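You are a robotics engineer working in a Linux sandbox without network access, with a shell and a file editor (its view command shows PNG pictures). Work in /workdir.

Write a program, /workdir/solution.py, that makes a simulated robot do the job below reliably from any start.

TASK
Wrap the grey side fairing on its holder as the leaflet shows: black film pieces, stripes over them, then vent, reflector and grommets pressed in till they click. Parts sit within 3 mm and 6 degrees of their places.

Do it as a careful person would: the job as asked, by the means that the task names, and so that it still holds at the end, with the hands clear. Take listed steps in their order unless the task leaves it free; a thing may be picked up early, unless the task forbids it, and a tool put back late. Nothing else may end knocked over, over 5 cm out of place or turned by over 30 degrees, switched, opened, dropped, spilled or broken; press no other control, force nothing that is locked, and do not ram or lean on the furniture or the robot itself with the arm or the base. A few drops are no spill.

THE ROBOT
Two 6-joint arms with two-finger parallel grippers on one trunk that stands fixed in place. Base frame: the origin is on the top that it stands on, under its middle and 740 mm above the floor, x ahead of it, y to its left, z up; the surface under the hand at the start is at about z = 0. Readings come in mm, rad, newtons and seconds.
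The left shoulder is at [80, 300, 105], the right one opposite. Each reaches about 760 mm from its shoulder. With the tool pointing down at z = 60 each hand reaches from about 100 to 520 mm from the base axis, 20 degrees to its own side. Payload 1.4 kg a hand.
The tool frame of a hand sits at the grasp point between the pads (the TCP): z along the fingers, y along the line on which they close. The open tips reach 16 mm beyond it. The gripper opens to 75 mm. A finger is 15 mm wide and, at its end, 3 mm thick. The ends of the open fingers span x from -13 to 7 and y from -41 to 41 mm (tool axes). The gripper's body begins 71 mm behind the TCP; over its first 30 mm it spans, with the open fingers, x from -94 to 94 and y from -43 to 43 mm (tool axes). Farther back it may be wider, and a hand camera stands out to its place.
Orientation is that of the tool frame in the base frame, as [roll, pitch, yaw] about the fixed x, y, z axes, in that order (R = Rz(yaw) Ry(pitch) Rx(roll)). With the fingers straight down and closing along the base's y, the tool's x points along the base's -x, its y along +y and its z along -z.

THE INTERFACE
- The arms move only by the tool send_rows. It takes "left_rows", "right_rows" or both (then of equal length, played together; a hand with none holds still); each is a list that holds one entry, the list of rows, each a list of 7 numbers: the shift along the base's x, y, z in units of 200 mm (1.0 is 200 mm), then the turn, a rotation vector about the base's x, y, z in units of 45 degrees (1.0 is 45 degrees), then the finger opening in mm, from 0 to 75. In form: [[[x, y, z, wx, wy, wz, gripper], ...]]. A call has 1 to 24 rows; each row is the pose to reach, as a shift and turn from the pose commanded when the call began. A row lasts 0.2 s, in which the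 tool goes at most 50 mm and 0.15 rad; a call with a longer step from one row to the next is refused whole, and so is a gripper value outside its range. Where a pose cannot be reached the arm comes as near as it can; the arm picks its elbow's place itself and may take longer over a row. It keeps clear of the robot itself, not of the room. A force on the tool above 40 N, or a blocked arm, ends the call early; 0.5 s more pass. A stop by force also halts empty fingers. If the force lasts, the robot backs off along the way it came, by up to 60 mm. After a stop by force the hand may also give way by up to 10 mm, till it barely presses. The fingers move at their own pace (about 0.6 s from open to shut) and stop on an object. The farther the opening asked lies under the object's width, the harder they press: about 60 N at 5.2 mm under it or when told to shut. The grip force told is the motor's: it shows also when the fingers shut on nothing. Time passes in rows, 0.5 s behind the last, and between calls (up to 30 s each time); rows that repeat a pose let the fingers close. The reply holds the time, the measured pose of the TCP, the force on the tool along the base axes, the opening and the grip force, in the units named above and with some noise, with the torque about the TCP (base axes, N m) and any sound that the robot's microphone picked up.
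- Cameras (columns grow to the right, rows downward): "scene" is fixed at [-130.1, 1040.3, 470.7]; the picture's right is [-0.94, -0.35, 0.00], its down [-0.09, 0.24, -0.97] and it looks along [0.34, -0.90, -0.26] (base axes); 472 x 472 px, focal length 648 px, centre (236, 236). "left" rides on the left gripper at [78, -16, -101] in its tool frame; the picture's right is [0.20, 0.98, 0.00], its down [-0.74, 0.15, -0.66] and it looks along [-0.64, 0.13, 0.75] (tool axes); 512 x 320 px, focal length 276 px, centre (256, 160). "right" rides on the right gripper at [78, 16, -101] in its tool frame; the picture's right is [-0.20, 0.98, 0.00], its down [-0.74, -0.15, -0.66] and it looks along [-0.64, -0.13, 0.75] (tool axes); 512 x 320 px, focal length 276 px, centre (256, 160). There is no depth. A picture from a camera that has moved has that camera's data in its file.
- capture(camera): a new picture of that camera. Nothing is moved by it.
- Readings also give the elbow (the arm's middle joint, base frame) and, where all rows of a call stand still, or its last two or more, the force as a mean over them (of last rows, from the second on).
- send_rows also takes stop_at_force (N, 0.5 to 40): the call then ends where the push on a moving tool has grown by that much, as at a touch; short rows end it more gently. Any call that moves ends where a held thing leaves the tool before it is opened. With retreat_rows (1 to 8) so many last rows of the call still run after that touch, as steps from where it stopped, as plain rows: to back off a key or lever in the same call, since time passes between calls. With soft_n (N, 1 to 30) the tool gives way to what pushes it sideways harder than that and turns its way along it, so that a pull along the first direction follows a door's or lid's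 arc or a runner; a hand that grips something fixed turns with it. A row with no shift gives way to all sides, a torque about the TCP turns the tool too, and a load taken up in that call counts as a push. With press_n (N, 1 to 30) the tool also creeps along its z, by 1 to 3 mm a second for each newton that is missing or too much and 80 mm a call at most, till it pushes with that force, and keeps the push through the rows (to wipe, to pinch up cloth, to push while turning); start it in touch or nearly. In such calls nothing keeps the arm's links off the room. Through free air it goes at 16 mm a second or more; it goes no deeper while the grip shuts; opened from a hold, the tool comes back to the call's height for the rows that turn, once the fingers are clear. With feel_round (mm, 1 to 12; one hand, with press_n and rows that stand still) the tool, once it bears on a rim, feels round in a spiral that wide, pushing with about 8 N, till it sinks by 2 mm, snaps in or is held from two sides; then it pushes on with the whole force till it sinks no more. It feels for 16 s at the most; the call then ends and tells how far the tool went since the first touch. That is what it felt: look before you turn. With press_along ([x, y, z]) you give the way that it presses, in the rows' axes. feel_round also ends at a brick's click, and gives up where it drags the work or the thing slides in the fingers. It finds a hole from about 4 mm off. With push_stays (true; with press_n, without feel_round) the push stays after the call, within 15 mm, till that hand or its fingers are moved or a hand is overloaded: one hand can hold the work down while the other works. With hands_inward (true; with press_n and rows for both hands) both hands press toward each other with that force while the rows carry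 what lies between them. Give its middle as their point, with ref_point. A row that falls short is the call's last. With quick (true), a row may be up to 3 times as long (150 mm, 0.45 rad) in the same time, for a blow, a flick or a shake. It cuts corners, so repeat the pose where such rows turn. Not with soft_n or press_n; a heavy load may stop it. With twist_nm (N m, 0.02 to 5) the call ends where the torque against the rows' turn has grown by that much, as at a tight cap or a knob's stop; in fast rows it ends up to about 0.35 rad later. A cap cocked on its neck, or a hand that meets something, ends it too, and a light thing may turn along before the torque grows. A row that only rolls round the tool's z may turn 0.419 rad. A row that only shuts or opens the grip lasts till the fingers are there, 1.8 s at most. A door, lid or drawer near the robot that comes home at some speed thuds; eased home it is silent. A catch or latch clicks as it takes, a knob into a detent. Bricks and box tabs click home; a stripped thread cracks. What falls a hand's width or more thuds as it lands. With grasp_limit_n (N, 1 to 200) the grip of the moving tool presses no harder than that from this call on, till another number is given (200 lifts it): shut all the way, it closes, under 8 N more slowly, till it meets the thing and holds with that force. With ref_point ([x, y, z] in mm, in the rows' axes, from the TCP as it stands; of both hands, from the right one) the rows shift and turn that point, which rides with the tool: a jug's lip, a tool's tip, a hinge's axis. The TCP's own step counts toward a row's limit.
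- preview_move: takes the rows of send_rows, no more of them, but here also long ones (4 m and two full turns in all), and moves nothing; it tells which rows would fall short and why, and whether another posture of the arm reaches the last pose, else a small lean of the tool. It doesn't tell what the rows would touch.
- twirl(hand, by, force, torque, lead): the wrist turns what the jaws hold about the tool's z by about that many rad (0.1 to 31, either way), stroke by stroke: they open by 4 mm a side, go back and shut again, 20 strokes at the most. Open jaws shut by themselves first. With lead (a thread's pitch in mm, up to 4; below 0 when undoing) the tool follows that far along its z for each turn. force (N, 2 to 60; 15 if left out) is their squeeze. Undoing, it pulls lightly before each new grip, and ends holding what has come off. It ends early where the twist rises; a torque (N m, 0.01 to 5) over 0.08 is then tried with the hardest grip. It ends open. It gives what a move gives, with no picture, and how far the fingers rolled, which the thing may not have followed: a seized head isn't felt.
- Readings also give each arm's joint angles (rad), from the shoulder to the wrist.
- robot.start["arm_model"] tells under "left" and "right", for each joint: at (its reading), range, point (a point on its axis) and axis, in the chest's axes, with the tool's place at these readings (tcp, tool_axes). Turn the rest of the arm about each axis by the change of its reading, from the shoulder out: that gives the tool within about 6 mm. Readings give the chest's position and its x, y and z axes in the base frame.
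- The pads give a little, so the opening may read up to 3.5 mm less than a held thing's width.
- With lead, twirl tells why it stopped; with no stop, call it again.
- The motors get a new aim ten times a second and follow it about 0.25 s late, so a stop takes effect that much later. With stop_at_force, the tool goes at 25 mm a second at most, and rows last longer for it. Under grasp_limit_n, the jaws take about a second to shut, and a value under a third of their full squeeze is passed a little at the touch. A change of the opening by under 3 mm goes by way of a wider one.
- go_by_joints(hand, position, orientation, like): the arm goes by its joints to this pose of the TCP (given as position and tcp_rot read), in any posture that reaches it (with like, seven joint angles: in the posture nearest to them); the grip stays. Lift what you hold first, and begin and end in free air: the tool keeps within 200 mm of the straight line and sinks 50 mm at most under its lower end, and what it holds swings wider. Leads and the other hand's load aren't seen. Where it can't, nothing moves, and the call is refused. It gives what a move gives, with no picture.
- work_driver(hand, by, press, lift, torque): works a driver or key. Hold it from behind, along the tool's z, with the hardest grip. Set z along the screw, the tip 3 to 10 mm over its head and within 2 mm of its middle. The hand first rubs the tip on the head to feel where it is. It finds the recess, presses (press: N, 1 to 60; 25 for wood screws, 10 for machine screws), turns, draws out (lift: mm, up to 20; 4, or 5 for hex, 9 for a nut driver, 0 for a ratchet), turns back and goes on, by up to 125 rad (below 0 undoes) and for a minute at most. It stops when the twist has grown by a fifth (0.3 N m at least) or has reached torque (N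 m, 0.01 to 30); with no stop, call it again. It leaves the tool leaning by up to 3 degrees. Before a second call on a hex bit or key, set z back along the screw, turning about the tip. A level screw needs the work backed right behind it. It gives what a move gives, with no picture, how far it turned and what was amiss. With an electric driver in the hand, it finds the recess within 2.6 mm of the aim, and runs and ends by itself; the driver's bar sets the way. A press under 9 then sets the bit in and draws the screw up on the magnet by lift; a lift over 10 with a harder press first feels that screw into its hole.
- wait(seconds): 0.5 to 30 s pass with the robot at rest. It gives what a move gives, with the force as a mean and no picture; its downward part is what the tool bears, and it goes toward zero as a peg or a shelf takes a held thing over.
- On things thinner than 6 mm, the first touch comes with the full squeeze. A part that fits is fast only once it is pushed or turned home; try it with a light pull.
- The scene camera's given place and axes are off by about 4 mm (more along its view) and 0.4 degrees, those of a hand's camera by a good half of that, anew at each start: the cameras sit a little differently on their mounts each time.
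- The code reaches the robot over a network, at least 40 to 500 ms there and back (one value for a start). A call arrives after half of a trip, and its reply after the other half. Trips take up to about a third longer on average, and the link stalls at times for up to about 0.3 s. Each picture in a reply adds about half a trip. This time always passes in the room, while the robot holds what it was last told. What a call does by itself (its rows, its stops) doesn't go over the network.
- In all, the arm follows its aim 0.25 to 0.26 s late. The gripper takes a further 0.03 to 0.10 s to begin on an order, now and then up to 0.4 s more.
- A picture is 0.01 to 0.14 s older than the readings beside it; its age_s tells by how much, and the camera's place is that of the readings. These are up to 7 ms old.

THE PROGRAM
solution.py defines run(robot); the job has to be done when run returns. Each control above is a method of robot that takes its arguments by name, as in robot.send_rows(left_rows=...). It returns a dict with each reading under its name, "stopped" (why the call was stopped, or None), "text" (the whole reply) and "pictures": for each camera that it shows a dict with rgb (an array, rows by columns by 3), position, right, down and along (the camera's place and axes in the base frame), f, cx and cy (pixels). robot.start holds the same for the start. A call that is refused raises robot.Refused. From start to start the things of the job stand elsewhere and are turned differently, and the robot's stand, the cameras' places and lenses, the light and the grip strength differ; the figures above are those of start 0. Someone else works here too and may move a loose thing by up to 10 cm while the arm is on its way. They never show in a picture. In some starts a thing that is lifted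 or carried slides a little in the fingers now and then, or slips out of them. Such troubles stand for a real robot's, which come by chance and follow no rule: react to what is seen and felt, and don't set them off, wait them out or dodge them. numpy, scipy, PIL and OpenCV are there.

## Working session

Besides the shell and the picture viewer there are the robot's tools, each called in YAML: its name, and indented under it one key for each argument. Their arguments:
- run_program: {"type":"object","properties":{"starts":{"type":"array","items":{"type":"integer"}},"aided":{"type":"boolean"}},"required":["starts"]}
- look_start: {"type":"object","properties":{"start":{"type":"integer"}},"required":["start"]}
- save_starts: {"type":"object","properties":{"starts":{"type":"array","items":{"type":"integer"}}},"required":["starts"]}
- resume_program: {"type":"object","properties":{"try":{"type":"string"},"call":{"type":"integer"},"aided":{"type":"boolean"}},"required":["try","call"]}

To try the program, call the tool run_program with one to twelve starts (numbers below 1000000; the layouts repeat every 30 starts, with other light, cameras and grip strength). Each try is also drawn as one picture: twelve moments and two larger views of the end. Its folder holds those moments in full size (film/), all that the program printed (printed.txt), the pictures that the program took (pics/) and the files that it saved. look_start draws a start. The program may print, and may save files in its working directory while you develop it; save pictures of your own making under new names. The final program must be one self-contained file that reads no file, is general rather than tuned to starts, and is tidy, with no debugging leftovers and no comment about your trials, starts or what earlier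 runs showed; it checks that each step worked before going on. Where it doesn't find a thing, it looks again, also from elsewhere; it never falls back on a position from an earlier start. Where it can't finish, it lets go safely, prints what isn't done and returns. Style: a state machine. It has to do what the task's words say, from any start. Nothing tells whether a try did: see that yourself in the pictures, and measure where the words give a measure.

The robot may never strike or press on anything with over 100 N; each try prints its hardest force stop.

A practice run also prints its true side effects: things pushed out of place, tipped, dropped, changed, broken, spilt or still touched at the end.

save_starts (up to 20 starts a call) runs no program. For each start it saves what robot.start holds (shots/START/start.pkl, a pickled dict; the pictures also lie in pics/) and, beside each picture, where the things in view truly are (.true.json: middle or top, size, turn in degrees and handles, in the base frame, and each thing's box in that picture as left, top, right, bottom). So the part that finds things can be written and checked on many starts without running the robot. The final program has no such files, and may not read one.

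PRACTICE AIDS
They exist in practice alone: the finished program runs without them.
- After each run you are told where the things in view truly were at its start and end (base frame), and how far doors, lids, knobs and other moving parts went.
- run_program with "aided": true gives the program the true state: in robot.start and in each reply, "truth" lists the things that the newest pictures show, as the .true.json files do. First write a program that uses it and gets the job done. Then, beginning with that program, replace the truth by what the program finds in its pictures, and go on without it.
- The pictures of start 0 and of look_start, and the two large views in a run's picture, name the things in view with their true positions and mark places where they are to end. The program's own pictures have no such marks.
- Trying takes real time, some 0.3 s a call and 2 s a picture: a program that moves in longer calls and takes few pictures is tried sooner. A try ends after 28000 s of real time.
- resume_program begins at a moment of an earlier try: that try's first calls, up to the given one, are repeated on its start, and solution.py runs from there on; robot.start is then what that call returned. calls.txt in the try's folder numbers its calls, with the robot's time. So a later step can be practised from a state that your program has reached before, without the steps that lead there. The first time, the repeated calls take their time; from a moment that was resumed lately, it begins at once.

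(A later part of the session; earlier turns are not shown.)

run_program:
  starts: [3]

```text
start 3: the program ran to its end; ended at 46 s after 41 calls; force stops 0; side effects: none; picture: runs/012_start3/film.png
truly, at the start (base frame, mm): long black film piece middle [434.0, -257.0, 70.0], turned 180.0 degrees; teal vinyl stripe middle [402.0, -413.0, 70.0], turned 180.0 degrees; tapered black film piece middle [429.0, 196.0, 70.0], turned 0.0 degrees; red vinyl stripe middle [391.0, 354.0, 70.0], turned 0.0 degrees; pointed black film piece middle [390.0, 277.0, 70.0], turned 0.0 degrees; short black film piece middle [380.0, -337.0, 70.0], turned 180.0 degrees; black vent grille middle [193.0, 224.0, 10.0], turned 10.0 degrees; orange reflector middle [343.0, 241.0, 10.0], turned 175.0 degrees; rubber grommet middle [345.0, 146.0, 9.0], turned 39.0 degrees; rubber grommet middle [547.0, 66.0, 9.0], turned -1.0 degrees; rubber grommet middle [481.0, -183.0, 16.0], turned -51.0 degrees; liner block middle [459.0, 270.0, 35.0], turned -90.0 degrees; liner block middle [459.0, -330.0, 35.0], turned -90.0 degrees; orange felt squeegee middle [237.0, -358.0, 5.0], turned -59.0 degrees; stepped side panel middle [394.0, -520.0, 64.0], turned -90.0 degrees; grey side fairing middle [318.0, -41.0, 27.0], turned -90.0 degrees
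truly, at the end (base frame, mm): long black film piece middle [434.0, -257.0, 70.0], turned 180.0 degrees; teal vinyl stripe middle [402.0, -413.0, 70.0], turned 180.0 degrees; tapered black film piece middle [429.0, 196.0, 70.0], turned 0.0 degrees; red vinyl stripe middle [391.0, 354.0, 70.0], turned 0.0 degrees; pointed black film piece middle [390.0, 277.0, 70.0], turned 0.0 degrees; short black film piece middle [380.0, -337.0, 70.0], turned 180.0 degrees; black vent grille middle [193.0, 224.0, 10.0], turned 10.0 degrees; orange reflector middle [343.0, 241.0, 10.0], turned 175.0 degrees; rubber grommet middle [345.0, 146.0, 9.0], turned 39.0 degrees; rubber grommet middle [547.0, 66.0, 9.0], turned -1.0 degrees; rubber grommet middle [481.0, -183.0, 16.0], turned -51.0 degrees; grey side fairing middle [318.0, -41.0, 27.0], turned -90.0 degrees; fittings board middle [481.0, -31.0, 8.0], turned -95.0 degrees; liner block middle [459.0, 270.0, 35.0], turned -90.0 degrees; liner block middle [459.0, -330.0, 35.0], turned -90.0 degrees; side fairing leaflet middle [671.0, -7.0, 133.0], turned -90.0 degrees
0.8 left cmd [397.7 295.9 142.7] err [ 1.6  0.2 -2.1] [-0.23  0.02  0.04] F [1.5 0.2 0.1] g 75.0 0.1 
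1.8 right cmd [ 399.2 -295.3  149.1] err [-0.6  0.6 -2.1] [-0.07  0.19  0.23] F [-2.3 -0.2 -2.3] g 75.0 0.0 
2.9 left cmd [420. 260. 140.] err [ 0.  -0.5  0. ] [-0.21  0.02 -0.11] F [-4.3  1.3 -2.1] g 75.0 0.1 
12.4 left cmd [420. 260. 190.] err [-1.5  0.3 -0.8] [-0.25  0.4   0.  ] F [-0.1  0.3 -1.4] g 74.6 0.1 
13.4 right cmd [ 420. -300.  140.] err [-1.9  2.   1.7] [0.2  0.07 0.22] F [-3.4  0.3 -0.8] g 75.0 0.1 
22.9 right cmd [ 420. -300.  190.] err [-1.3  0.8 -1. ] [ 0.09  0.58 -0.06] F [-0.7 -0.6 -1. ] g 74.6 0.0 
24.6 left cmd [330. 100. 140.] err [2.  1.3 2.1] [-0.2  -0.52  0.2 ] F [-0.6  0.3  0.3] g 74.6 0.0 
26.2 right cmd [ 330. -200.  190.] err [-1.1 -0.9 -0.3] [-0.14  0.4   0.33] F [ 2.6 -0.1  0.7] g 74.6 0.1 
33.1 left cmd [306.29 128.28 139.72] err [ 0.81  0.82 -1.52] [0.4  0.34 0.37] F [-0.1 -0.4  0.8] g 74.6 0.0 
35.4 left cmd [336.17 143.83 139.72] err [ 0.33  0.47 -1.02] [ 0.17 -0.01  0.28] F [-0.5 -0.2  0.4] g 74.6 0.1 
37.3 left cmd [358.6  139.88 139.72] err [ 0.1   0.82 -1.52] [0.04 0.08 0.37] F [-0.7  0.2 -0.7] g 74.6 0.1 
39.0 left cmd [358.6  139.88 139.72] err [ 0.2   0.92 -1.32] [0.04 0.08 0.2 ] F [ 2.6 -0.7  1.2] g 0.0 42.7 
43.3 left cmd [296.17  96.17 139.72] err [0.53 0.73 0.08] [-0.1   0.11 -0.1 ] F [-1.9  1.5 -1.3] g 74.6 0.1 
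46.0 left cmd [318.    61.89 139.72] err [-0.3   0.11 -0.72] [0.05 0.08 0.08] F [0.4 0.  0.5] g 74.6 0.0 
skip 135
skip 135
```

```bash
cd /workdir; ls; cat lib.py; cat vis.py
```

```text
__pycache__
ba0.py
ba1.pkl
ba1.py
cal3.py
fg.py
k0.py
kin1.py
lib.py
mont.py
pics
runs
shots
shots.py
solution.py
start0
tl.py
v
vis.py
import numpy as np, pickle
from scipy.spatial.transform import Rotation as Rot
np.set_printoptions(precision=2,suppress=True,linewidth=200)
def rpy(r): return Rot.from_euler('xyz', r).as_matrix()
def rx(a): c,s=np.cos(a),np.sin(a); return np.array([[1,0,0],[0,c,-s],[0,s,c]])
def ry(a): c,s=np.cos(a),np.sin(a); return np.array([[c,0,s],[0,1,0],[-s,0,c]])
def rz(a): c,s=np.cos(a),np.sin(a); return np.array([[c,-s,0],[s,c,0],[0,0,1]])
def rv(R): return Rot.from_matrix(R).as_rotvec()
def vr(w): return Rot.from_rotvec(w).as_matrix()
D=np.radians
A=lambda *a: np.array(a,float)
def unit(v): v=np.array(v,float); return v/np.linalg.norm(v)
DOWN=np.diag([-1.,1,-1])
SIDE={'left':1,'right':-1}
LO=A(-2.58,-1.5359,0.035,-1.5359,-1.5359,-2.0595); HI=A(2.58,2.0595,3.054,1.5359,1.5359,2.0595)
L1=264.03; L2=np.hypot(60.03,245.0); A2=np.arctan2(-60.03,245.0); L3=74.04; TOOL=A(44.0,0,166.28)
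def q_of(h,j):
    s=-SIDE[h]; return A(s*j[0],j[1],j[3],j[4],s*(j[5]-np.pi/2),s*j[6])
def chain(h,q):
    b=A(60,300*SIDE[h],105); R=rz(q[0]); p1=b+R@A(20,0,0)
    R=R@ry(q[1]); p2=p1+R@A(0,0,L1)
    R=R@ry(q[2]); p3=p2+R@A(-60.03,0,245)
    R=R@ry(q[3]); p4=p3+R@A(0,0,L3)
    R=R@rx(q[4])@rz(q[5])
    return [p1,p2,p3,p4,p4+R@TOOL],R
def fk(h,q):
    P,R=chain(h,q); return P[-1],R
def ik(h,p,R):
    w=np.array(p,float)-R@TOOL-A(60,300*SIDE[h],105)
    q0=np.arctan2(w[1],w[0]); M=rz(-q0)@R
    a=np.arcsin(np.clip(-M[1,2],-1,1)); th=np.arctan2(M[0,2],M[2,2]); b=np.arctan2(M[1,0],M[1,1])
    if th<-1: th+=2*np.pi
    r=np.hypot(w[0],w[1])-20-L3*np.sin(th); z=w[2]-L3*np.cos(th)
    c=(r*r+z*z-L1*L1-L2*L2)/(2*L1*L2)
    if abs(c)>1: return None
    e=np.arccos(c); q1=np.arctan2(r,z)-np.arctan2(L2*np.sin(e),L1+L2*np.cos(e)); q2=e-A2
    return A(q0,q1,q2,th-q1-q2,a,b)
def margin(h,p,R):
    q=ik(h,p,R)
    if q is None: return -9
    return min((q-LO).min(),(HI-q).min(),q[2]+A2-0.15)
CAM={}
for h,s in SIDE.items():
    al=unit([-0.64,0.13*s,0.75]); ri=unit([0.2*s,0.98,0]); ri=unit(ri-al*(ri@al))
    CAM[h]=(A(78,-16*s,-101),np.array([ri,np.cross(al,ri),al]).T)
def view_pose(h,target,dist,direction,zmin=110,pix=(256,70),q_ref=None):
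    """tool pose whose camera sees target at pixel pix from about this direction"""
    best=None; pc,Rc=CAM[h]
    ray=Rc@unit([(pix[0]-256)/276,(pix[1]-160)/276,1]); d0=unit(direction)
    u=unit(np.cross(d0,[0.3,0.9,0.1])); v=np.cross(d0,u)
    for dev in (0,5,10,15,20,30,40):
        for az in (np.arange(0,360,30) if dev else [0]):
            d=d0*np.cos(D(dev))+np.sin(D(dev))*(u*np.cos(D(az))+v*np.sin(D(az)))
            R0=Rot.align_vectors([d],[ray])[0].as_matrix()
            for ro in np.arange(0,360,10):
                R=vr(d*D(ro))@R0; p=np.array(target)-d*dist-R@pc
                m=margin(h,p,R)
                if m<0.06 or p[2]<zmin or (p-R@TOOL)[2]<zmin+60: continue
                q=ik(h,p,R); c=abs(q[4])+0.5*abs(q[5])
                if best is None or c<best[0]: best=(c,p,R,dev)
        if best: return best[1],best[2]
class Bot:
    def __init__(s,robot):
        s.r=robot; s.last=robot.start; s.log=[]; s.shots=[]
        s.cmd={h:s.pose(h) for h in SIDE}
        s.g={h:s.last[h+'_opening'] for h in SIDE}
    def pose(s,h): return np.array(s.last[h+'_position'],float),rpy(s.last[h+'_tcp_rot'])
    def q(s,h): return q_of(h,s.last[h+'_joint angles'])
    def force(s,h): return np.array(s.last[h+'_ft_force'])
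    def send(s,h,poses,verbose=True,**k):
        for i in range(0,len(poses),24):
            p0,R0=s.cmd[h]; part=poses[i:i+24]
            rows=[[*map(float,(p-p0)/200),*map(float,rv(R@R0.T)/(np.pi/4)),float(g)] for p,R,g in part]
            o=s.r.send_rows(**{h+'_rows':[rows]},**k); s.last=o
            s.cmd[h]=part[-1][:2]; s.g[h]=part[-1][2]
            p,R=s.pose(h)
            extra=[l for l in o['text'].split('\n') if not l.startswith(('t:','left_','right_','chest','left joints','right joints'))]
            if verbose: print(f"{o['t']:.1f}",h,'cmd',s.cmd[h][0],'err',p-s.cmd[h][0],np.degrees(rv(R@s.cmd[h][1].T)),'F',s.force(h),'g',o[h+'_opening'],o[h+'_gripper_force'],extra or '')
            s.log.append((h,s.cmd[h],{a:b for a,b in o.items() if a!='pictures'}))
            if o['stopped'] or 'out of reach' in o['text']:
                s.cmd[h]=s.pose(h); break
        return o
    def line(s,h,p,R=None,g=None,step=35,ang=0.12,hold=0,**k):
        p0,R0=s.cmd[h]; R=R0 if R is None else R; g=s.g[h] if g is None else g
        d=np.array(p,float)-p0; w=rv(R@R0.T)
        n=int(max(np.ceil(np.linalg.norm(d)/step),np.ceil(np.linalg.norm(w)/ang),1))
        poses=[(p0+d*(i+1)/n,vr(w*(i+1)/n)@R0,g) for i in range(n)]
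        for a,b,_ in poses:
            if margin(h,a,b)<0: raise RuntimeError(f'unreachable {a} {ik(h,a,b)}')
        return s.send(h,poses+poses[-1:]*hold,**k)
    def joint(s,h,p,R,g=None,hold=0,**k):
        g=s.g[h] if g is None else g
        if margin(h,p,R)<0: raise RuntimeError(f'unreachable {p} {ik(h,p,R)}')
        q0=ik(h,*s.cmd[h]); q1=ik(h,p,R); n=1
        while True:
            P=[fk(h,q0+(q1-q0)*i/n) for i in range(n+1)]
            if all(np.linalg.norm(a[0]-b[0])<42 and np.linalg.norm(rv(a[1]@b[1].T))<0.135 for a,b in zip(P,P[1:])): break
            n+=1
        poses=[(a,b,g) for a,b in P[1:]]
        return s.send(h,poses+poses[-1:]*hold,**k)
    def grip(s,h,g,n=3,**k): return s.send(h,[(*s.cmd[h],g)]*n,**k)
    def snap(s,c,tag=''):
        o=s.r.capture(camera=c); pic=o['pictures'][c]
        s.shots.append(dict(cam=c,tag=tag,pic=pic,truth=o.get('truth'),read={a:b for a,b in s.last.items() if a not in('pictures','truth')}))
        return pic
    def save(s): pickle.dump(dict(shots=s.shots,log=s.log),open('data.pkl','wb'))
from lib import *
import cv2
class Cam:
    def __init__(s,c,R,f): s.c=np.array(c,float); s.R=R; s.f=f
    def proj(s,X):
        y=(np.asarray(X,float)-s.c)@s.R; return y[...,:2]/np.maximum(y[...,2:],1e-3)*s.f+(256,160)
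    def ray(s,u):
        u=(np.asarray(u,float)-(256,160))/s.f; return np.concatenate([u,np.ones_like(u[...,:1])],-1)@s.R.T
    def hit(s,u,z):
        d=s.ray(u); return s.c+d*((z-s.c[2])/d[...,2:])
    def moved(s,x,about): 
        Q=vr(x[3:]/200); return Cam(about+Q@(s.c-about)+x[:3],Q@s.R,s.f)
    def into(s,R,p): return Cam(R.T@(s.c-p),R.T@s.R,s.f)
def cam_of(p):
    U,_,V=np.linalg.svd(np.array([p['right'],p['down'],p['along']]).T); return Cam(p['position'],U@V,p['f'])
def sample(im,u):
    u=(np.asarray(u)-0.5).astype(np.float32); sh=u.shape[:-1]; u=u.reshape(sh[0],-1,2)
    o=cv2.remap(im,u[...,0],u[...,1],cv2.INTER_LINEAR,borderMode=cv2.BORDER_REPLICATE)
    return o.reshape(sh+im.shape[2:])
def channels(rgb):
    f=rgb.astype(np.float32); lum=f.mean(2); ref=np.median(lum)
    g=cv2.GaussianBlur(f,(0,0),0.7)
    warm=(g[...,0]-g[...,2])/(g[...,0]+g[...,2]+0.3*ref)
    return np.dstack([lum/ref,warm]).astype(np.float32)
def seg(a,b,step=4,trim=1.5):
    a,b=np.array(a,float),np.array(b,float); L=np.linalg.norm(b-a); n=max(int((L-2*trim)/step),1)
    t=(trim+(L-2*trim)*(np.arange(n)+.5)/n)/L
    return a+t[:,None]*(b-a),np.tile((b-a)/L,(n,1))
def ring(c,r,n=12):
    a=np.arange(n)*2*np.pi/n; return np.array(c)+r*np.c_[np.cos(a),np.sin(a),0*a],np.c_[-np.sin(a),np.cos(a),0*a]
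def draw(rgb,pts,sc=3,cols=None,g=0.7):
    z=cv2.resize((255*(rgb/255.)**g).astype(np.uint8),None,fx=sc,fy=sc,interpolation=cv2.INTER_CUBIC)
    for k,P in enumerate(pts):
        for u in P:
            if np.all(np.abs(u)<3000): cv2.circle(z,(int((u[0]*sc-.5)*16),int((u[1]*sc-.5)*16)),int(16*max(1,sc/2.5)),(cols or [(255,0,0),(0,255,0),(0,128,255),(255,255,0),(255,0,255)])[k],-1,cv2.LINE_AA,4)
    return z
```

```bash
cd /workdir; cat shots.py; cat tl.py; cat mont.py; cat ba1.py; cat kin1.py; cat cal3.py; cat solution.py; ls runs* 2>/dev/null | head -50
```

```text
import pickle,glob,numpy as np,cv2
def load(run):
    return pickle.load(open(glob.glob(f'/workdir/runs/{run}*/data.pkl')[0] if isinstance(run,str) else glob.glob(f'/workdir/runs/{run:03d}_*/data.pkl')[0],'rb'))
def gam(im,g=0.6): return (255*(im/255.)**g).astype(np.uint8)
def sheet(ims,labels=None,cols=3,scale=1.0,out='/workdir/v/m.png',rot=False):
    ims=[np.ascontiguousarray(i[::-1,::-1]) if rot else i for i in ims]
    ims=[cv2.resize(i,None,fx=scale,fy=scale,interpolation=cv2.INTER_AREA if scale<1 else cv2.INTER_CUBIC) if scale!=1 else i.copy() for i in ims]
    h=max(i.shape[0] for i in ims); w=max(i.shape[1] for i in ims); cols=min(cols,len(ims)); rows=(len(ims)+cols-1)//cols
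    W=np.zeros((h*rows,w*cols,3),np.uint8)
    for k,i in enumerate(ims):
        if i.ndim==2: i=np.dstack([i]*3)
        i=np.ascontiguousarray(i)
        if labels: cv2.putText(i,str(labels[k]),(3,13),0,0.45,(255,255,0),1,cv2.LINE_AA)
        W[k//cols*h:k//cols*h+i.shape[0],k%cols*w:k%cols*w+i.shape[1]]=i
    cv2.imwrite(out,W[:,:,::-1])
if __name__=='__main__':
    import sys,argparse
    a=argparse.ArgumentParser(); a.add_argument('run',type=int); a.add_argument('sel',nargs='*'); a.add_argument('-c',type=int,default=3); a.add_argument('-s',type=float,default=1); a.add_argument('-r',action='store_true'); a.add_argument('-g',type=float,default=0.7); a.add_argument('-o',default='m')
    a=a.parse_args(); S=load(a.run)['shots']; idx=[]
    for x in a.sel or [f'0:{len(S)}']:
        if ':' in x: idx+=list(range(*map(int,x.split(':'))))
        elif x.isdigit(): idx.append(int(x))
        else: idx+=[i for i,s in enumerate(S) if x in s['tag']]
    idx=[i for i in idx if i<len(S)]
    sheet([gam(S[i]['pic']['rgb'],a.g) for i in idx],[f"{i} {S[i]['cam']} {S[i]['tag']}" for i in idx],a.c,a.s,rot=a.r,out=f'/workdir/v/{a.o}.png')
def zoom(im,x,y,w,h,sc,g=0.8,grid=20,lohi=None):
    z=cv2.resize(np.ascontiguousarray(im[y:y+h,x:x+w]),None,fx=sc,fy=sc,interpolation=cv2.INTER_CUBIC)
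    if lohi: z=np.clip((z.astype(float)-lohi[0])*255/(lohi[1]-lohi[0]),0,255).astype(np.uint8)
    z=gam(z,g)
    if grid:
        for u in range((x+grid-1)//grid*grid,x+w,grid):
            X=int((u-x+.5)*sc); cv2.line(z,(X,0),(X,6),(0,255,255)); cv2.putText(z,str(u),(X-10,28),0,0.4,(0,255,255))
        for v in range((y+grid-1)//grid*grid,y+h,grid):
            Y=int((v-y+.5)*sc); cv2.line(z,(0,Y),(6,Y),(0,255,255)); cv2.putText(z,str(v),(8,Y+4),0,0.4,(0,255,255))
    return z
import json,pickle,numpy as np
def things(i):
    out={}
    L=[]
    for c in ('scene','left','right'):
        d=json.load(open(f'shots/{i}/pics/000_{c}.true.json'))
        for t in d['things']:
            k=(t['name'],tuple(t['centre']))
            if k not in out: out[k]=t; L.append(t)
    return L
import sys
from PIL import Image, ImageDraw
def mont(files,out,cols=3,rot=False,scale=1.0):
    ims=[Image.open(f).convert('RGB') for f in files]
    if rot: ims=[i.rotate(180) for i in ims]
    if scale!=1: ims=[i.resize((int(i.width*scale),int(i.height*scale)),Image.LANCZOS) for i in ims]
    w=max(i.width for i in ims); h=max(i.height for i in ims)
    rows=(len(ims)+cols-1)//cols
    W=Image.new('RGB',(w*min(cols,len(ims)),h*rows))
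    for k,(i,f) in enumerate(zip(ims,files)):
        W.paste(i,((k%cols)*w,(k//cols)*h)); ImageDraw.Draw(W).text(((k%cols)*w+3,(k//cols)*h+3),f.split('/')[-1][:-4],fill=(255,255,0))
    W.save(out)
if __name__=='__main__':
    a=sys.argv[1:]; o=dict(cols=3,rot=False,scale=1.0)
    while a[0].startswith('-'):
        f=a.pop(0)
        if f=='-r': o['rot']=True
        elif f=='-c': o['cols']=int(a.pop(0))
        elif f=='-s': o['scale']=float(a.pop(0))
    mont(a,'/workdir/v/m.png',**o)
from vis import *; from shots import *
from scipy.optimize import least_squares, minimize
import sys
P0=dict(x0=-59.5,x1=42.6,y0=-14.3,y1=19.5,sN=.205,sT=.28,sn=.35,sf=.325,
 Nx=-136,Ny=8,Ax=-43.7,Ay=58.9,Bx=93.9,By=42,Cx=104.4,Cy=-23.2,Dx=38.8,Dy=-57.4,Ex=-87.4,Ey=-49.5,
 s0=-51.5,s1=7,w0=6,w1=10.2,sy=2.4,hx=27,hr=3.8,lz=23,lr=5.6,Ltx=122,Lty=11,Lfx=28.5,Lfy=68.9,Lnx=-53.2,Lny=-68.9,
 tx0=-142,tx1=141,ty0=-86,ty1=86,tz=20,tw=6.5,fz=12)
def model(P):
    class p: pass
    p.__dict__; p=type('p',(),P)
    pl={'N':A(-p.sN,0,1,42-p.sN*p.x0),'T':A(p.sT,0,1,42+p.sT*p.x1),'n':A(0,-p.sn,1,42-p.sn*p.y0),'f':A(0,p.sf,1,42+p.sf*p.y1)}
    def on(k,xy): a=pl[k]; return A(*xy,a[3]-a[0]*xy[0]-a[1]*xy[1])
    def crease(k1,k2,a,b):
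        g=lambda q: on(k1,q)[2]-on(k2,q)[2]; t=g(a)/(g(a)-g(b)); return on(k1,a[:2]+t*(b[:2]-a[:2]))
    N=on('N',(p.Nx,p.Ny));Aa=on('f',(p.Ax,p.Ay));B=on('T',(p.Bx,p.By));C=on('T',(p.Cx,p.Cy));Dn=on('n',(p.Dx,p.Dy));E=on('n',(p.Ex,p.Ey))
    V=dict(N=N,A=Aa,B=B,C=C,D=Dn,E=E,cNf=crease('N','f',N[:2],Aa[:2]),cTf=crease('T','f',Aa[:2],B[:2]),cTn=crease('T','n',C[:2],Dn[:2]),cNn=crease('N','n',E[:2],N[:2]),
      Tnn=A(p.x0,p.y0,42),Tnf=A(p.x0,p.y1,42),Ttn=A(p.x1,p.y0,42),Ttf=A(p.x1,p.y1,42))
    hull=list(pl.values())+[A(0,0,1,42)]
    O=[N,Aa,B,C,Dn,E]
    for a,b in zip(O,O[1:]+O[:1]):
        n=unit([-(b-a)[1],(b-a)[0],0]); hull.append(A(*n,n@a))
    segs=[] # a,b,kind,n,wall normal ; clockwise outline: outside on the left
    R=[V[k] for k in 'N cNf A cTf B C cTn D E cNn'.split()]
    for a,b in zip(R,R[1:]+R[:1]): segs.append((a,b,'rim'))
    for a,b in zip(O,O[1:]+O[:1]): segs.append((A(*a[:2],p.fz),A(*b[:2],p.fz),'foot'))
    for a,b in ('Tnn Tnf','Tnf Ttf'),('Ttf Ttn','Ttn Tnn'),('Tnn cNn','Tnf cNf'),('Ttn cTn','Ttf cTf'):
        for s in (a,b): segs.append((V[s.split()[0]],V[s.split()[1]],'crease'))
    Sl=[A(p.s0,p.sy-p.w0,42),A(p.s0,p.sy+p.w0,42),A(p.s1,p.sy+p.w1,42),A(p.s1,p.sy-p.w1,42)]
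    for a,b in zip(Sl,Sl[1:]+Sl[:1]): segs.append((a,b,'slot'))
    for w in (0,p.tw):
        T=[A(p.tx0-w,p.ty0-w,p.tz),A(p.tx0-w,p.ty1+w,p.tz),A(p.tx1+w,p.ty1+w,p.tz),A(p.tx1+w,p.ty0-w,p.tz)]
        for a,b in zip(T,T[1:]+T[:1]): segs.append((a,b,'trayo' if w else 'trayi'))
    rings=[(A(p.hx,p.sy,42),p.hr,'hole')]+[(A(x,y,p.lz),p.lr,'lug') for x,y in ((p.Ltx,p.Lty),(p.Lfx,p.Lfy),(p.Lnx,p.Lny))]
    return segs,rings,np.array(hull),V
NS=[max(2,int(np.linalg.norm(b-a)/(10 if 'tray' in k else 5))) for a,b,k in model(P0)[0]]
def points(P):
    segs,rings,hull,V=model(P); X=[];T=[];K=[]
    for (a,b,k),n in zip(segs,NS):
        t=(np.arange(n)+1)/(n+1); X.append(a+t[:,None]*(b-a)); T.append(np.tile(unit(b-a),(n,1))); K+=[k]*n
    for c,r,k in rings:
        x,t=ring(c,r,12); X.append(x); T.append(-t); K+=[k]*12
    return np.vstack(X),np.vstack(T),np.array(K),hull
def hidden(hull,X,c,eps=0.4):
    a=X@hull[:,:3].T-hull[:,3]+eps; b=(c-X)@hull[:,:3].T
    with np.errstate(divide='ignore',invalid='ignore'): t=-a/b
    lo=np.where(b<0,t,0).max(1).clip(0); hi=np.where(b>0,t,1).min(1).clip(None,1)
    return lo<hi
RF=rz(-np.pi/2)
def fmask(h):
    m=np.zeros((320,512),np.uint8)
    for poly in ([(188,92),(168,100),(15,225),(30,320),(165,320),(196,150)],[(340,118),(318,135),(305,270),(250,262),(100,285),(100,320),(500,320),(470,250),(372,155)]):
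        q=np.array(poly); 
        if h=='right': q[:,0]=512-q[:,0]+8
        cv2.fillPoly(m,[q],1)
    return cv2.dilate(m,np.ones((11,11)))
def measure(ch,mask,cam,X,T,K,hull,rng):
    u=cam.proj(X); t=cam.proj(X+T*0.5)-u; t/=np.linalg.norm(t,axis=1)[:,None]; n=np.c_[t[:,1],-t[:,0]]
    out=np.c_[-T[:,1],T[:,0],0*T[:,0]]
    facing=((cam.c-X)*out).sum(1)/np.linalg.norm(cam.c-X,axis=1)
    ok=(u>4).all(1)&(u<(508,316)).all(1)&~hidden(hull,X,cam.c)&((X-cam.c)@cam.R[:,2]>20)
    ok&=sample(mask,u[:,None])[:,0]==0
    ok&=np.where(K=='rim',facing<0,True)&np.where(K=='foot',facing>0.1,True)
    ok&=np.where(K=='trayo',facing<-0.05,True)&np.where(K=='trayi',facing>0.05,True)&np.where((K=='lug')|(K=='slot'),facing>-0.1,True)
    s=np.arange(-rng-1,rng+1.01,0.5); a=A(-2,-1,0,1,2)
    al=np.where((K=='lug')|(K=='hole'),0.4,1.0)
    g=u[:,None,None]+s[None,:,None,None]*n[:,None,None]+a[None,None,:,None]*(t*al[:,None])[:,None,None]
    pr=sample(ch,g).mean(2); d=(pr[:,4:]-pr[:,:-4]); s=s[2:-2]
    # n points to the outside (left of T seen from above)
    sc=np.zeros(d.shape[:2])
    for k,v in (('rim',d[...,1]/.15),('foot',d[...,1]/.15),('lug',-d[...,1]/.15),('slot',d[...,0]/.3),('hole',d[...,0]/.3),('crease',abs(d[...,0])/.1),('trayo',-d[...,0]/.2),('trayi',d[...,0]/.2)):
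        sc[K==k]=v[K==k]
    j=np.argmax(sc*np.exp(-.5*(s/rng)**2),1).clip(1,len(s)-2); i=np.arange(len(j))
    y0,y1,y2=sc[i,j-1],sc[i,j],sc[i,j+1]; off=s[j]+0.5*np.clip(0.5*(y0-y2)/np.minimum(y0-2*y1+y2,-1e-6),-1,1)
    ok&=y1>0.45
    return ok,u+off[:,None]*n,n
def fit(ch,mask,cam,M,rngs=(16,12,8,8,5,3,3)):
    X,T,K,hull=M; about=A(0,0,30)
    for rng in rngs:
        ok,U,n=measure(ch,mask,cam,X,T,K,hull,rng)
        if rng>5: ok&=np.isin(K,('rim','foot','slot'))
        f=lambda x: np.r_[((cam.moved(x,about).proj(X[ok])-U[ok])*n[ok]).sum(1),x*0.05]
        r=least_squares(f,np.zeros(6),loss='cauchy',f_scale=rng/5); cam=cam.moved(r.x,about)
    return cam,ok,U,n,r.fun[:-6]
def coarse(ch,mask,cam,M,P):
    X,T,K,hull=M; V=model(P)[3]
    rs=np.random.default_rng(0); Q=np.c_[rs.uniform(-150,150,1500),rs.uniform(-90,90,1500)]
    z=(hull[:5,3]-Q@hull[:5,:2].T).min(1); ins=(Q@hull[5:,:2].T<hull[5:,3]).all(1); Q=np.c_[Q,np.where(ins,z,14)]
    w=cv2.GaussianBlur(ch[...,1],(0,0),2); best=None; thr=np.percentile(w[:120],25)*.5+np.percentile(w[:120],75)*.5
    w=np.tanh((thr-w)/0.05)*(mask==0); w=np.pad(w,1)
    def cost(x):
        c=Cam(cam.c,vr(x/100)@cam.R,cam.f); u=c.proj(Q)+1
        return -(sample(w.astype(np.float32),u[:,None])[:,0]*np.where(ins,1,-1)).sum()
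    rs=[minimize(cost,x0,method='Nelder-Mead',options=dict(initial_simplex=np.vstack([x0,x0+np.eye(3)*5]),xatol=.2,fatol=1)) for x0 in (A(0,0,0),A(5,-5,10))]
    x=min(rs,key=lambda r:r.fun).x; return Cam(cam.c,vr(x/100)@cam.R,cam.f)
if __name__=='__main__':
    S=[s for s in load(7)['shots'] if s['tag']=='fair']; P=dict(P0); M=points(P); cams=[]
    for s in S:
        s['ch']=channels(s['pic']['rgb']); s['mask']=fmask(s['cam'])
        c=cam_of(s['pic']).into(RF,A(318,-41,0)); c=coarse(s['ch'],s['mask'],c,M,P)
        c,ok,U,n,r=fit(s['ch'],s['mask'],c,M); cams.append(c); print(ok.sum(),np.median(abs(r)).round(2),end='; ')
    keys=list(P)
    for it in range(3):
        M=points(P); obs=[fit(s['ch'],s['mask'],c,M,(3,2)) for s,c in zip(S,cams)]; cams=[o[0] for o in obs]
        use=[i for i,o in enumerate(obs) if np.median(abs(o[4]))<0.5 and o[1].sum()>60]
        sc=np.array([0.02 if k[0]=='s' and k[1] in 'NTnf' else 1 for k in keys])
        def res(x):
            Q=dict(zip(keys,np.array(list(P.values()))+x[:len(keys)]*sc)); X=points(Q)[0]; r=[]
            for k,i in enumerate(use):
                c,ok,U,n,_=obs[i]; r.append(((c.moved(x[len(keys)+6*k:][:6],A(0,0,30)).proj(X[ok])-U[ok])*n[ok]).sum(1))
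            g=[(Q['tx1']+Q['tx0'])*30,(Q['ty1']+Q['ty0'])*30,(Q['x1']-Q['x0']-102)*30]
            return np.r_[np.concatenate(r),g,x*0.02]
        r=least_squares(res,np.zeros(len(keys)+6*len(use)),loss='soft_l1',f_scale=0.3,max_nfev=8)
        P=dict(zip(keys,np.array(list(P.values()))+r.x[:len(keys)]*sc))
        for k,i in enumerate(use): cams[i]=cams[i].moved(r.x[len(keys)+6*k:][:6],A(0,0,30))
        print('\n',len(use),np.median(abs(r.fun)),{k:round(float(v),3) for k,v in P.items()})
    pickle.dump((P,cams,use),open('ba1.pkl','wb'))
    for k,v in model(P)[3].items(): print(k,v,end=' ')
    M=points(P)
    sheet([draw(S[i]['pic']['rgb'],[obs[i][2][obs[i][1]],cams[i].proj(M[0][obs[i][1]])],2)[:440] for i in (0,9,12,17,23,29)],cols=2)
from vis import *; from shots import *
from scipy.optimize import least_squares
RF=rz(-np.pi/2); PF=A(318,-41,0)
def axes(h,q):
    Pp,R=chain(h,q); R0=rz(q[0]); y=R0[:,1]; R3=R0@ry(q[1]+q[2]+q[3])
    return [A(0,0,1),y,y,y,R3[:,0],R[:,2]],[A(60,300*SIDE[h],0),Pp[0],Pp[1],Pp[2],Pp[3],Pp[3]],Pp,R
def torques(h,q):
    ax,org,Pp,R=axes(h,q)
    m=[(1.4,(Pp[0]+Pp[1])/2,1),(1.0,(Pp[1]+Pp[2])/2,2),(0.45,(Pp[2]+Pp[3])/2,3),(0.4,Pp[3],4),(0.7,Pp[3]+R@A(15,0,70),5)]
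    return np.array([sum(ax[j]@np.cross((c-org[j])/1000,A(0,0,-9.81*w)) for w,c,l in m if l>=j) for j in range(6)])
if __name__=='__main__':
  P,cams,use=pickle.load(open('ba1.pkl','rb'))
  S=[s for s in load(7)['shots'] if s['tag']=='fair']
  for h in SIDE:
    idx=[i for i in use if S[i]['cam']==h]
    data=[]
    for i in idx:
        r=S[i]['read']; p=A(*r[h+'_position']); R=rpy(r[h+'_tcp_rot']); g=cam_of(S[i]['pic'])
        data.append((ik(h,p,R),R.T@(g.c-p),R.T@g.R,RF@cams[i].c+PF,RF@cams[i].R))
    pc=np.mean([d[1] for d in data],0); Rc=Rot.from_matrix([d[2] for d in data]).mean().as_matrix()
    print(h,'mount',pc,np.std([d[1] for d in data],0),np.degrees(rv(Rc@CAM[h][1].T)))
    for name,w in (('offs',A(*[1]*6,*[0]*6,*[1]*6,*[0]*6,*[0]*6)),('offs+flex',A(*[1]*6,*[1]*6,*[1]*6,*[0]*6,*[0]*6)),('+base',A(*[1]*24,*[0]*6)),('+gain',A(*[1]*30))):
        def res(x,show=False):
            x=x*w; out=[]
            for q,_,_,c,R in data:
                p,Q=fk(h,q+D(x[:6])+D(x[6:12])*torques(h,q)+x[24:30]*q/100); Q2=vr(D(x[21:24]))
                b=A(60,300*SIDE[h],0); p=b+Q2@(p-b)+x[18:21]; Q=Q2@Q
                cc=p+Q@(pc+x[12:15]); RR=Q@vr(D(x[15:18]))@Rc
                # error of a point at the fairing as seen
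                e=RR@R.T@(A(318,-41,30)-c)+cc-A(318,-41,30)
                out.append(np.r_[e,np.degrees(rv(RR@R.T))*2])
            if show: return np.array(out)
            return np.r_[np.ravel(out),x[:6]*.05,x[6:12]*.1,x[12:15]*.15,x[15:18]*1,x[18:21]*.1,x[21:24]*.5,x[24:]*.1]
        r=least_squares(res,np.zeros(30)); e=res(r.x,True)
        print(' ',name,'rms',e.std(0)*A(1,1,1,.5,.5,.5),'x',(r.x*w).reshape(-1,6).round(2).tolist())
from vis import *
from kin1 import torques
X3={'left':A(-0.03,-0.71,-0.24,0.17,-0.32,-1.82,0,.04,.16,.1,.26,-.31,.01,-.11,.65,-.18,-.18,0,4.15,.37,-1.02,.59,-.2,0),
'right':A(1.36,-.06,4.05,-.06,3.01,-5.56,0,.04,-.43,.89,1.42,1.42,-1.02,.96,-1.09,-.13,-.19,-.07,8.63,5.28,0,-.2,-1.41,0)}
def true_pose(h,p,R):
    x=X3[h]; q=ik(h,p,R); p,Q=fk(h,q+D(x[:6])+D(x[6:12])*torques(h,q)); Q2=vr(D(x[21:24])); b=A(60,300*SIDE[h],0)
    return b+Q2@(p-b)+x[18:21],Q2@Q
def read_pose(h,p,R):
    a,B=np.array(p,float),R
    for _ in range(6):
        tp,tR=true_pose(h,a,B); a=a+p-tp; B=R@tR.T@B
    return a,B
def pinch(h,yaw,pitch,roll=0):
    z=A(np.cos(pitch),0,-np.sin(pitch)); y=-SIDE[h]*A(np.sin(pitch),0,np.cos(pitch))
    return rz(yaw)@rx(roll)@np.array([np.cross(y,z),y,z]).T
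class TBot(Bot):
    def tip(s,h):
        p,R=true_pose(h,*s.pose(h)); return p+R[:,2]*16,R
    def to(s,h,tip,R,mode='line',fix=0,**k):
        p,Q=read_pose(h,np.array(tip,float)-R[:,2]*16,R)
        o=getattr(s,mode)(h,p,Q,**k)
        for _ in range(fix):
            e=p-s.pose(h)[0]
            if np.linalg.norm(e)>0.7: o=s.line(h,s.cmd[h][0]+e)
        return o
    def look(s,h,t,d,di,zmin=110,pix=(256,70),g=None):
        p,R=view_pose(h,t,d,di,zmin=zmin,pix=pix); s.joint(h,p,R,g=g,verbose=False)
import sys; sys.path.insert(0,'/workdir')
from cal3 import *
def run(robot):
    b=TBot(robot)
    try:
        for h in SIDE:
            p,R=b.pose(h); b.line(h,p+A(0,0,30),ry(D(-5))@R)
        for h in SIDE:
            b.line(h,A(420,SIDE[h]*280+(-20),140),ry(D(-5))@DOWN)
            for g in (75,50,25,10,0):
                b.grip(h,g,2,verbose=False); b.snap(h,f'g{g}')
            b.line(h,b.cmd[h][0]+A(0,0,50),ry(D(-20))@DOWN,g=75)
        b.joint('left',A(330,100,140),DOWN)
        b.joint('right',A(330,-200,190),ry(D(-20))@DOWN)
        b.look('right',(340,100,200),300,(0,1,0),zmin=90,pix=(256,90))
        for ro,g in ((0,75),(-45,75),(-75,75),(-75,0),(45,75),(100,75),(135,75),(135,0)):
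            R=rz(D(ro-40))@DOWN; w=A(340,100,140+166)
            if margin('left',w+R@TOOL,R)<0.02: print('skip',ro); continue
            b.joint('left',w+R@TOOL,R,g=g); b.snap('right',f'ro{ro}')
    finally: b.save()
002_start1
003_start9
005_start3
006_start3
007_start3
008_start3
009_start3
010_start3
011_start3
012_start3
```

```bash
cd /workdir; python3 shots.py 12 0:10 -c 4 -s 0.9 -o m; python3 shots.py 12 10:20 -c 3 -s 1 -o m2; ls runs/012_start3 runs/012_start3/film start0/pics; cat runs/012_start3/printed.txt
```

```text
runs/012_start3:
calls.txt
data.pkl
film
film.png
pics
printed.txt
solution.py

runs/012_start3/film:
00_0s.png
01_6s.png
02_6s.png
03_11s.png
04_16s.png
05_21s.png
06_21s.png
07_31s.png
08_37s.png
09_43s.png
10_43s.png
11_46s.png

start0/pics:
000_left.json
000_left.png
000_right.json
000_right.png
000_scene.json
000_scene.png
0.8 left cmd [397.7 295.9 142.7] err [ 1.6  0.2 -2.1] [-0.23  0.02  0.04] F [1.5 0.2 0.1] g 75.0 0.1 
1.8 right cmd [ 399.2 -295.3  149.1] err [-0.6  0.6 -2.1] [-0.07  0.19  0.23] F [-2.3 -0.2 -2.3] g 75.0 0.0 
2.9 left cmd [420. 260. 140.] err [ 0.  -0.5  0. ] [-0.21  0.02 -0.11] F [-4.3  1.3 -2.1] g 75.0 0.1 
12.4 left cmd [420. 260. 190.] err [-1.5  0.3 -0.8] [-0.25  0.4   0.  ] F [-0.1  0.3 -1.4] g 74.6 0.1 
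13.4 right cmd [ 420. -300.  140.] err [-1.9  2.   1.7] [0.2  0.07 0.22] F [-3.4  0.3 -0.8] g 75.0 0.1 
22.9 right cmd [ 420. -300.  190.] err [-1.3  0.8 -1. ] [ 0.09  0.58 -0.06] F [-0.7 -0.6 -1. ] g 74.6 0.0 
24.6 left cmd [330. 100. 140.] err [2.  1.3 2.1] [-0.2  -0.52  0.2 ] F [-0.6  0.3  0.3] g 74.6 0.0 
26.2 right cmd [ 330. -200.  190.] err [-1.1 -0.9 -0.3] [-0.14  0.4   0.33] F [ 2.6 -0.1  0.7] g 74.6 0.1 
33.1 left cmd [306.29 128.28 139.72] err [ 0.81  0.82 -1.52] [0.4  0.34 0.37] F [-0.1 -0.4  0.8] g 74.6 0.0 
35.4 left cmd [336.17 143.83 139.72] err [ 0.33  0.47 -1.02] [ 0.17 -0.01  0.28] F [-0.5 -0.2  0.4] g 74.6 0.1 
37.3 left cmd [358.6  139.88 139.72] err [ 0.1   0.82 -1.52] [0.04 0.08 0.37] F [-0.7  0.2 -0.7] g 74.6 0.1 
39.0 left cmd [358.6  139.88 139.72] err [ 0.2   0.92 -1.32] [0.04 0.08 0.2 ] F [ 2.6 -0.7  1.2] g 0.0 42.7 
43.3 left cmd [296.17  96.17 139.72] err [0.53 0.73 0.08] [-0.1   0.11 -0.1 ] F [-1.9  1.5 -1.3] g 74.6 0.1 
46.0 left cmd [318.    61.89 139.72] err [-0.3   0.11 -0.72] [0.05 0.08 0.08] F [0.4 0.  0.5] g 74.6 0.0 
skip 135
skip 135
```

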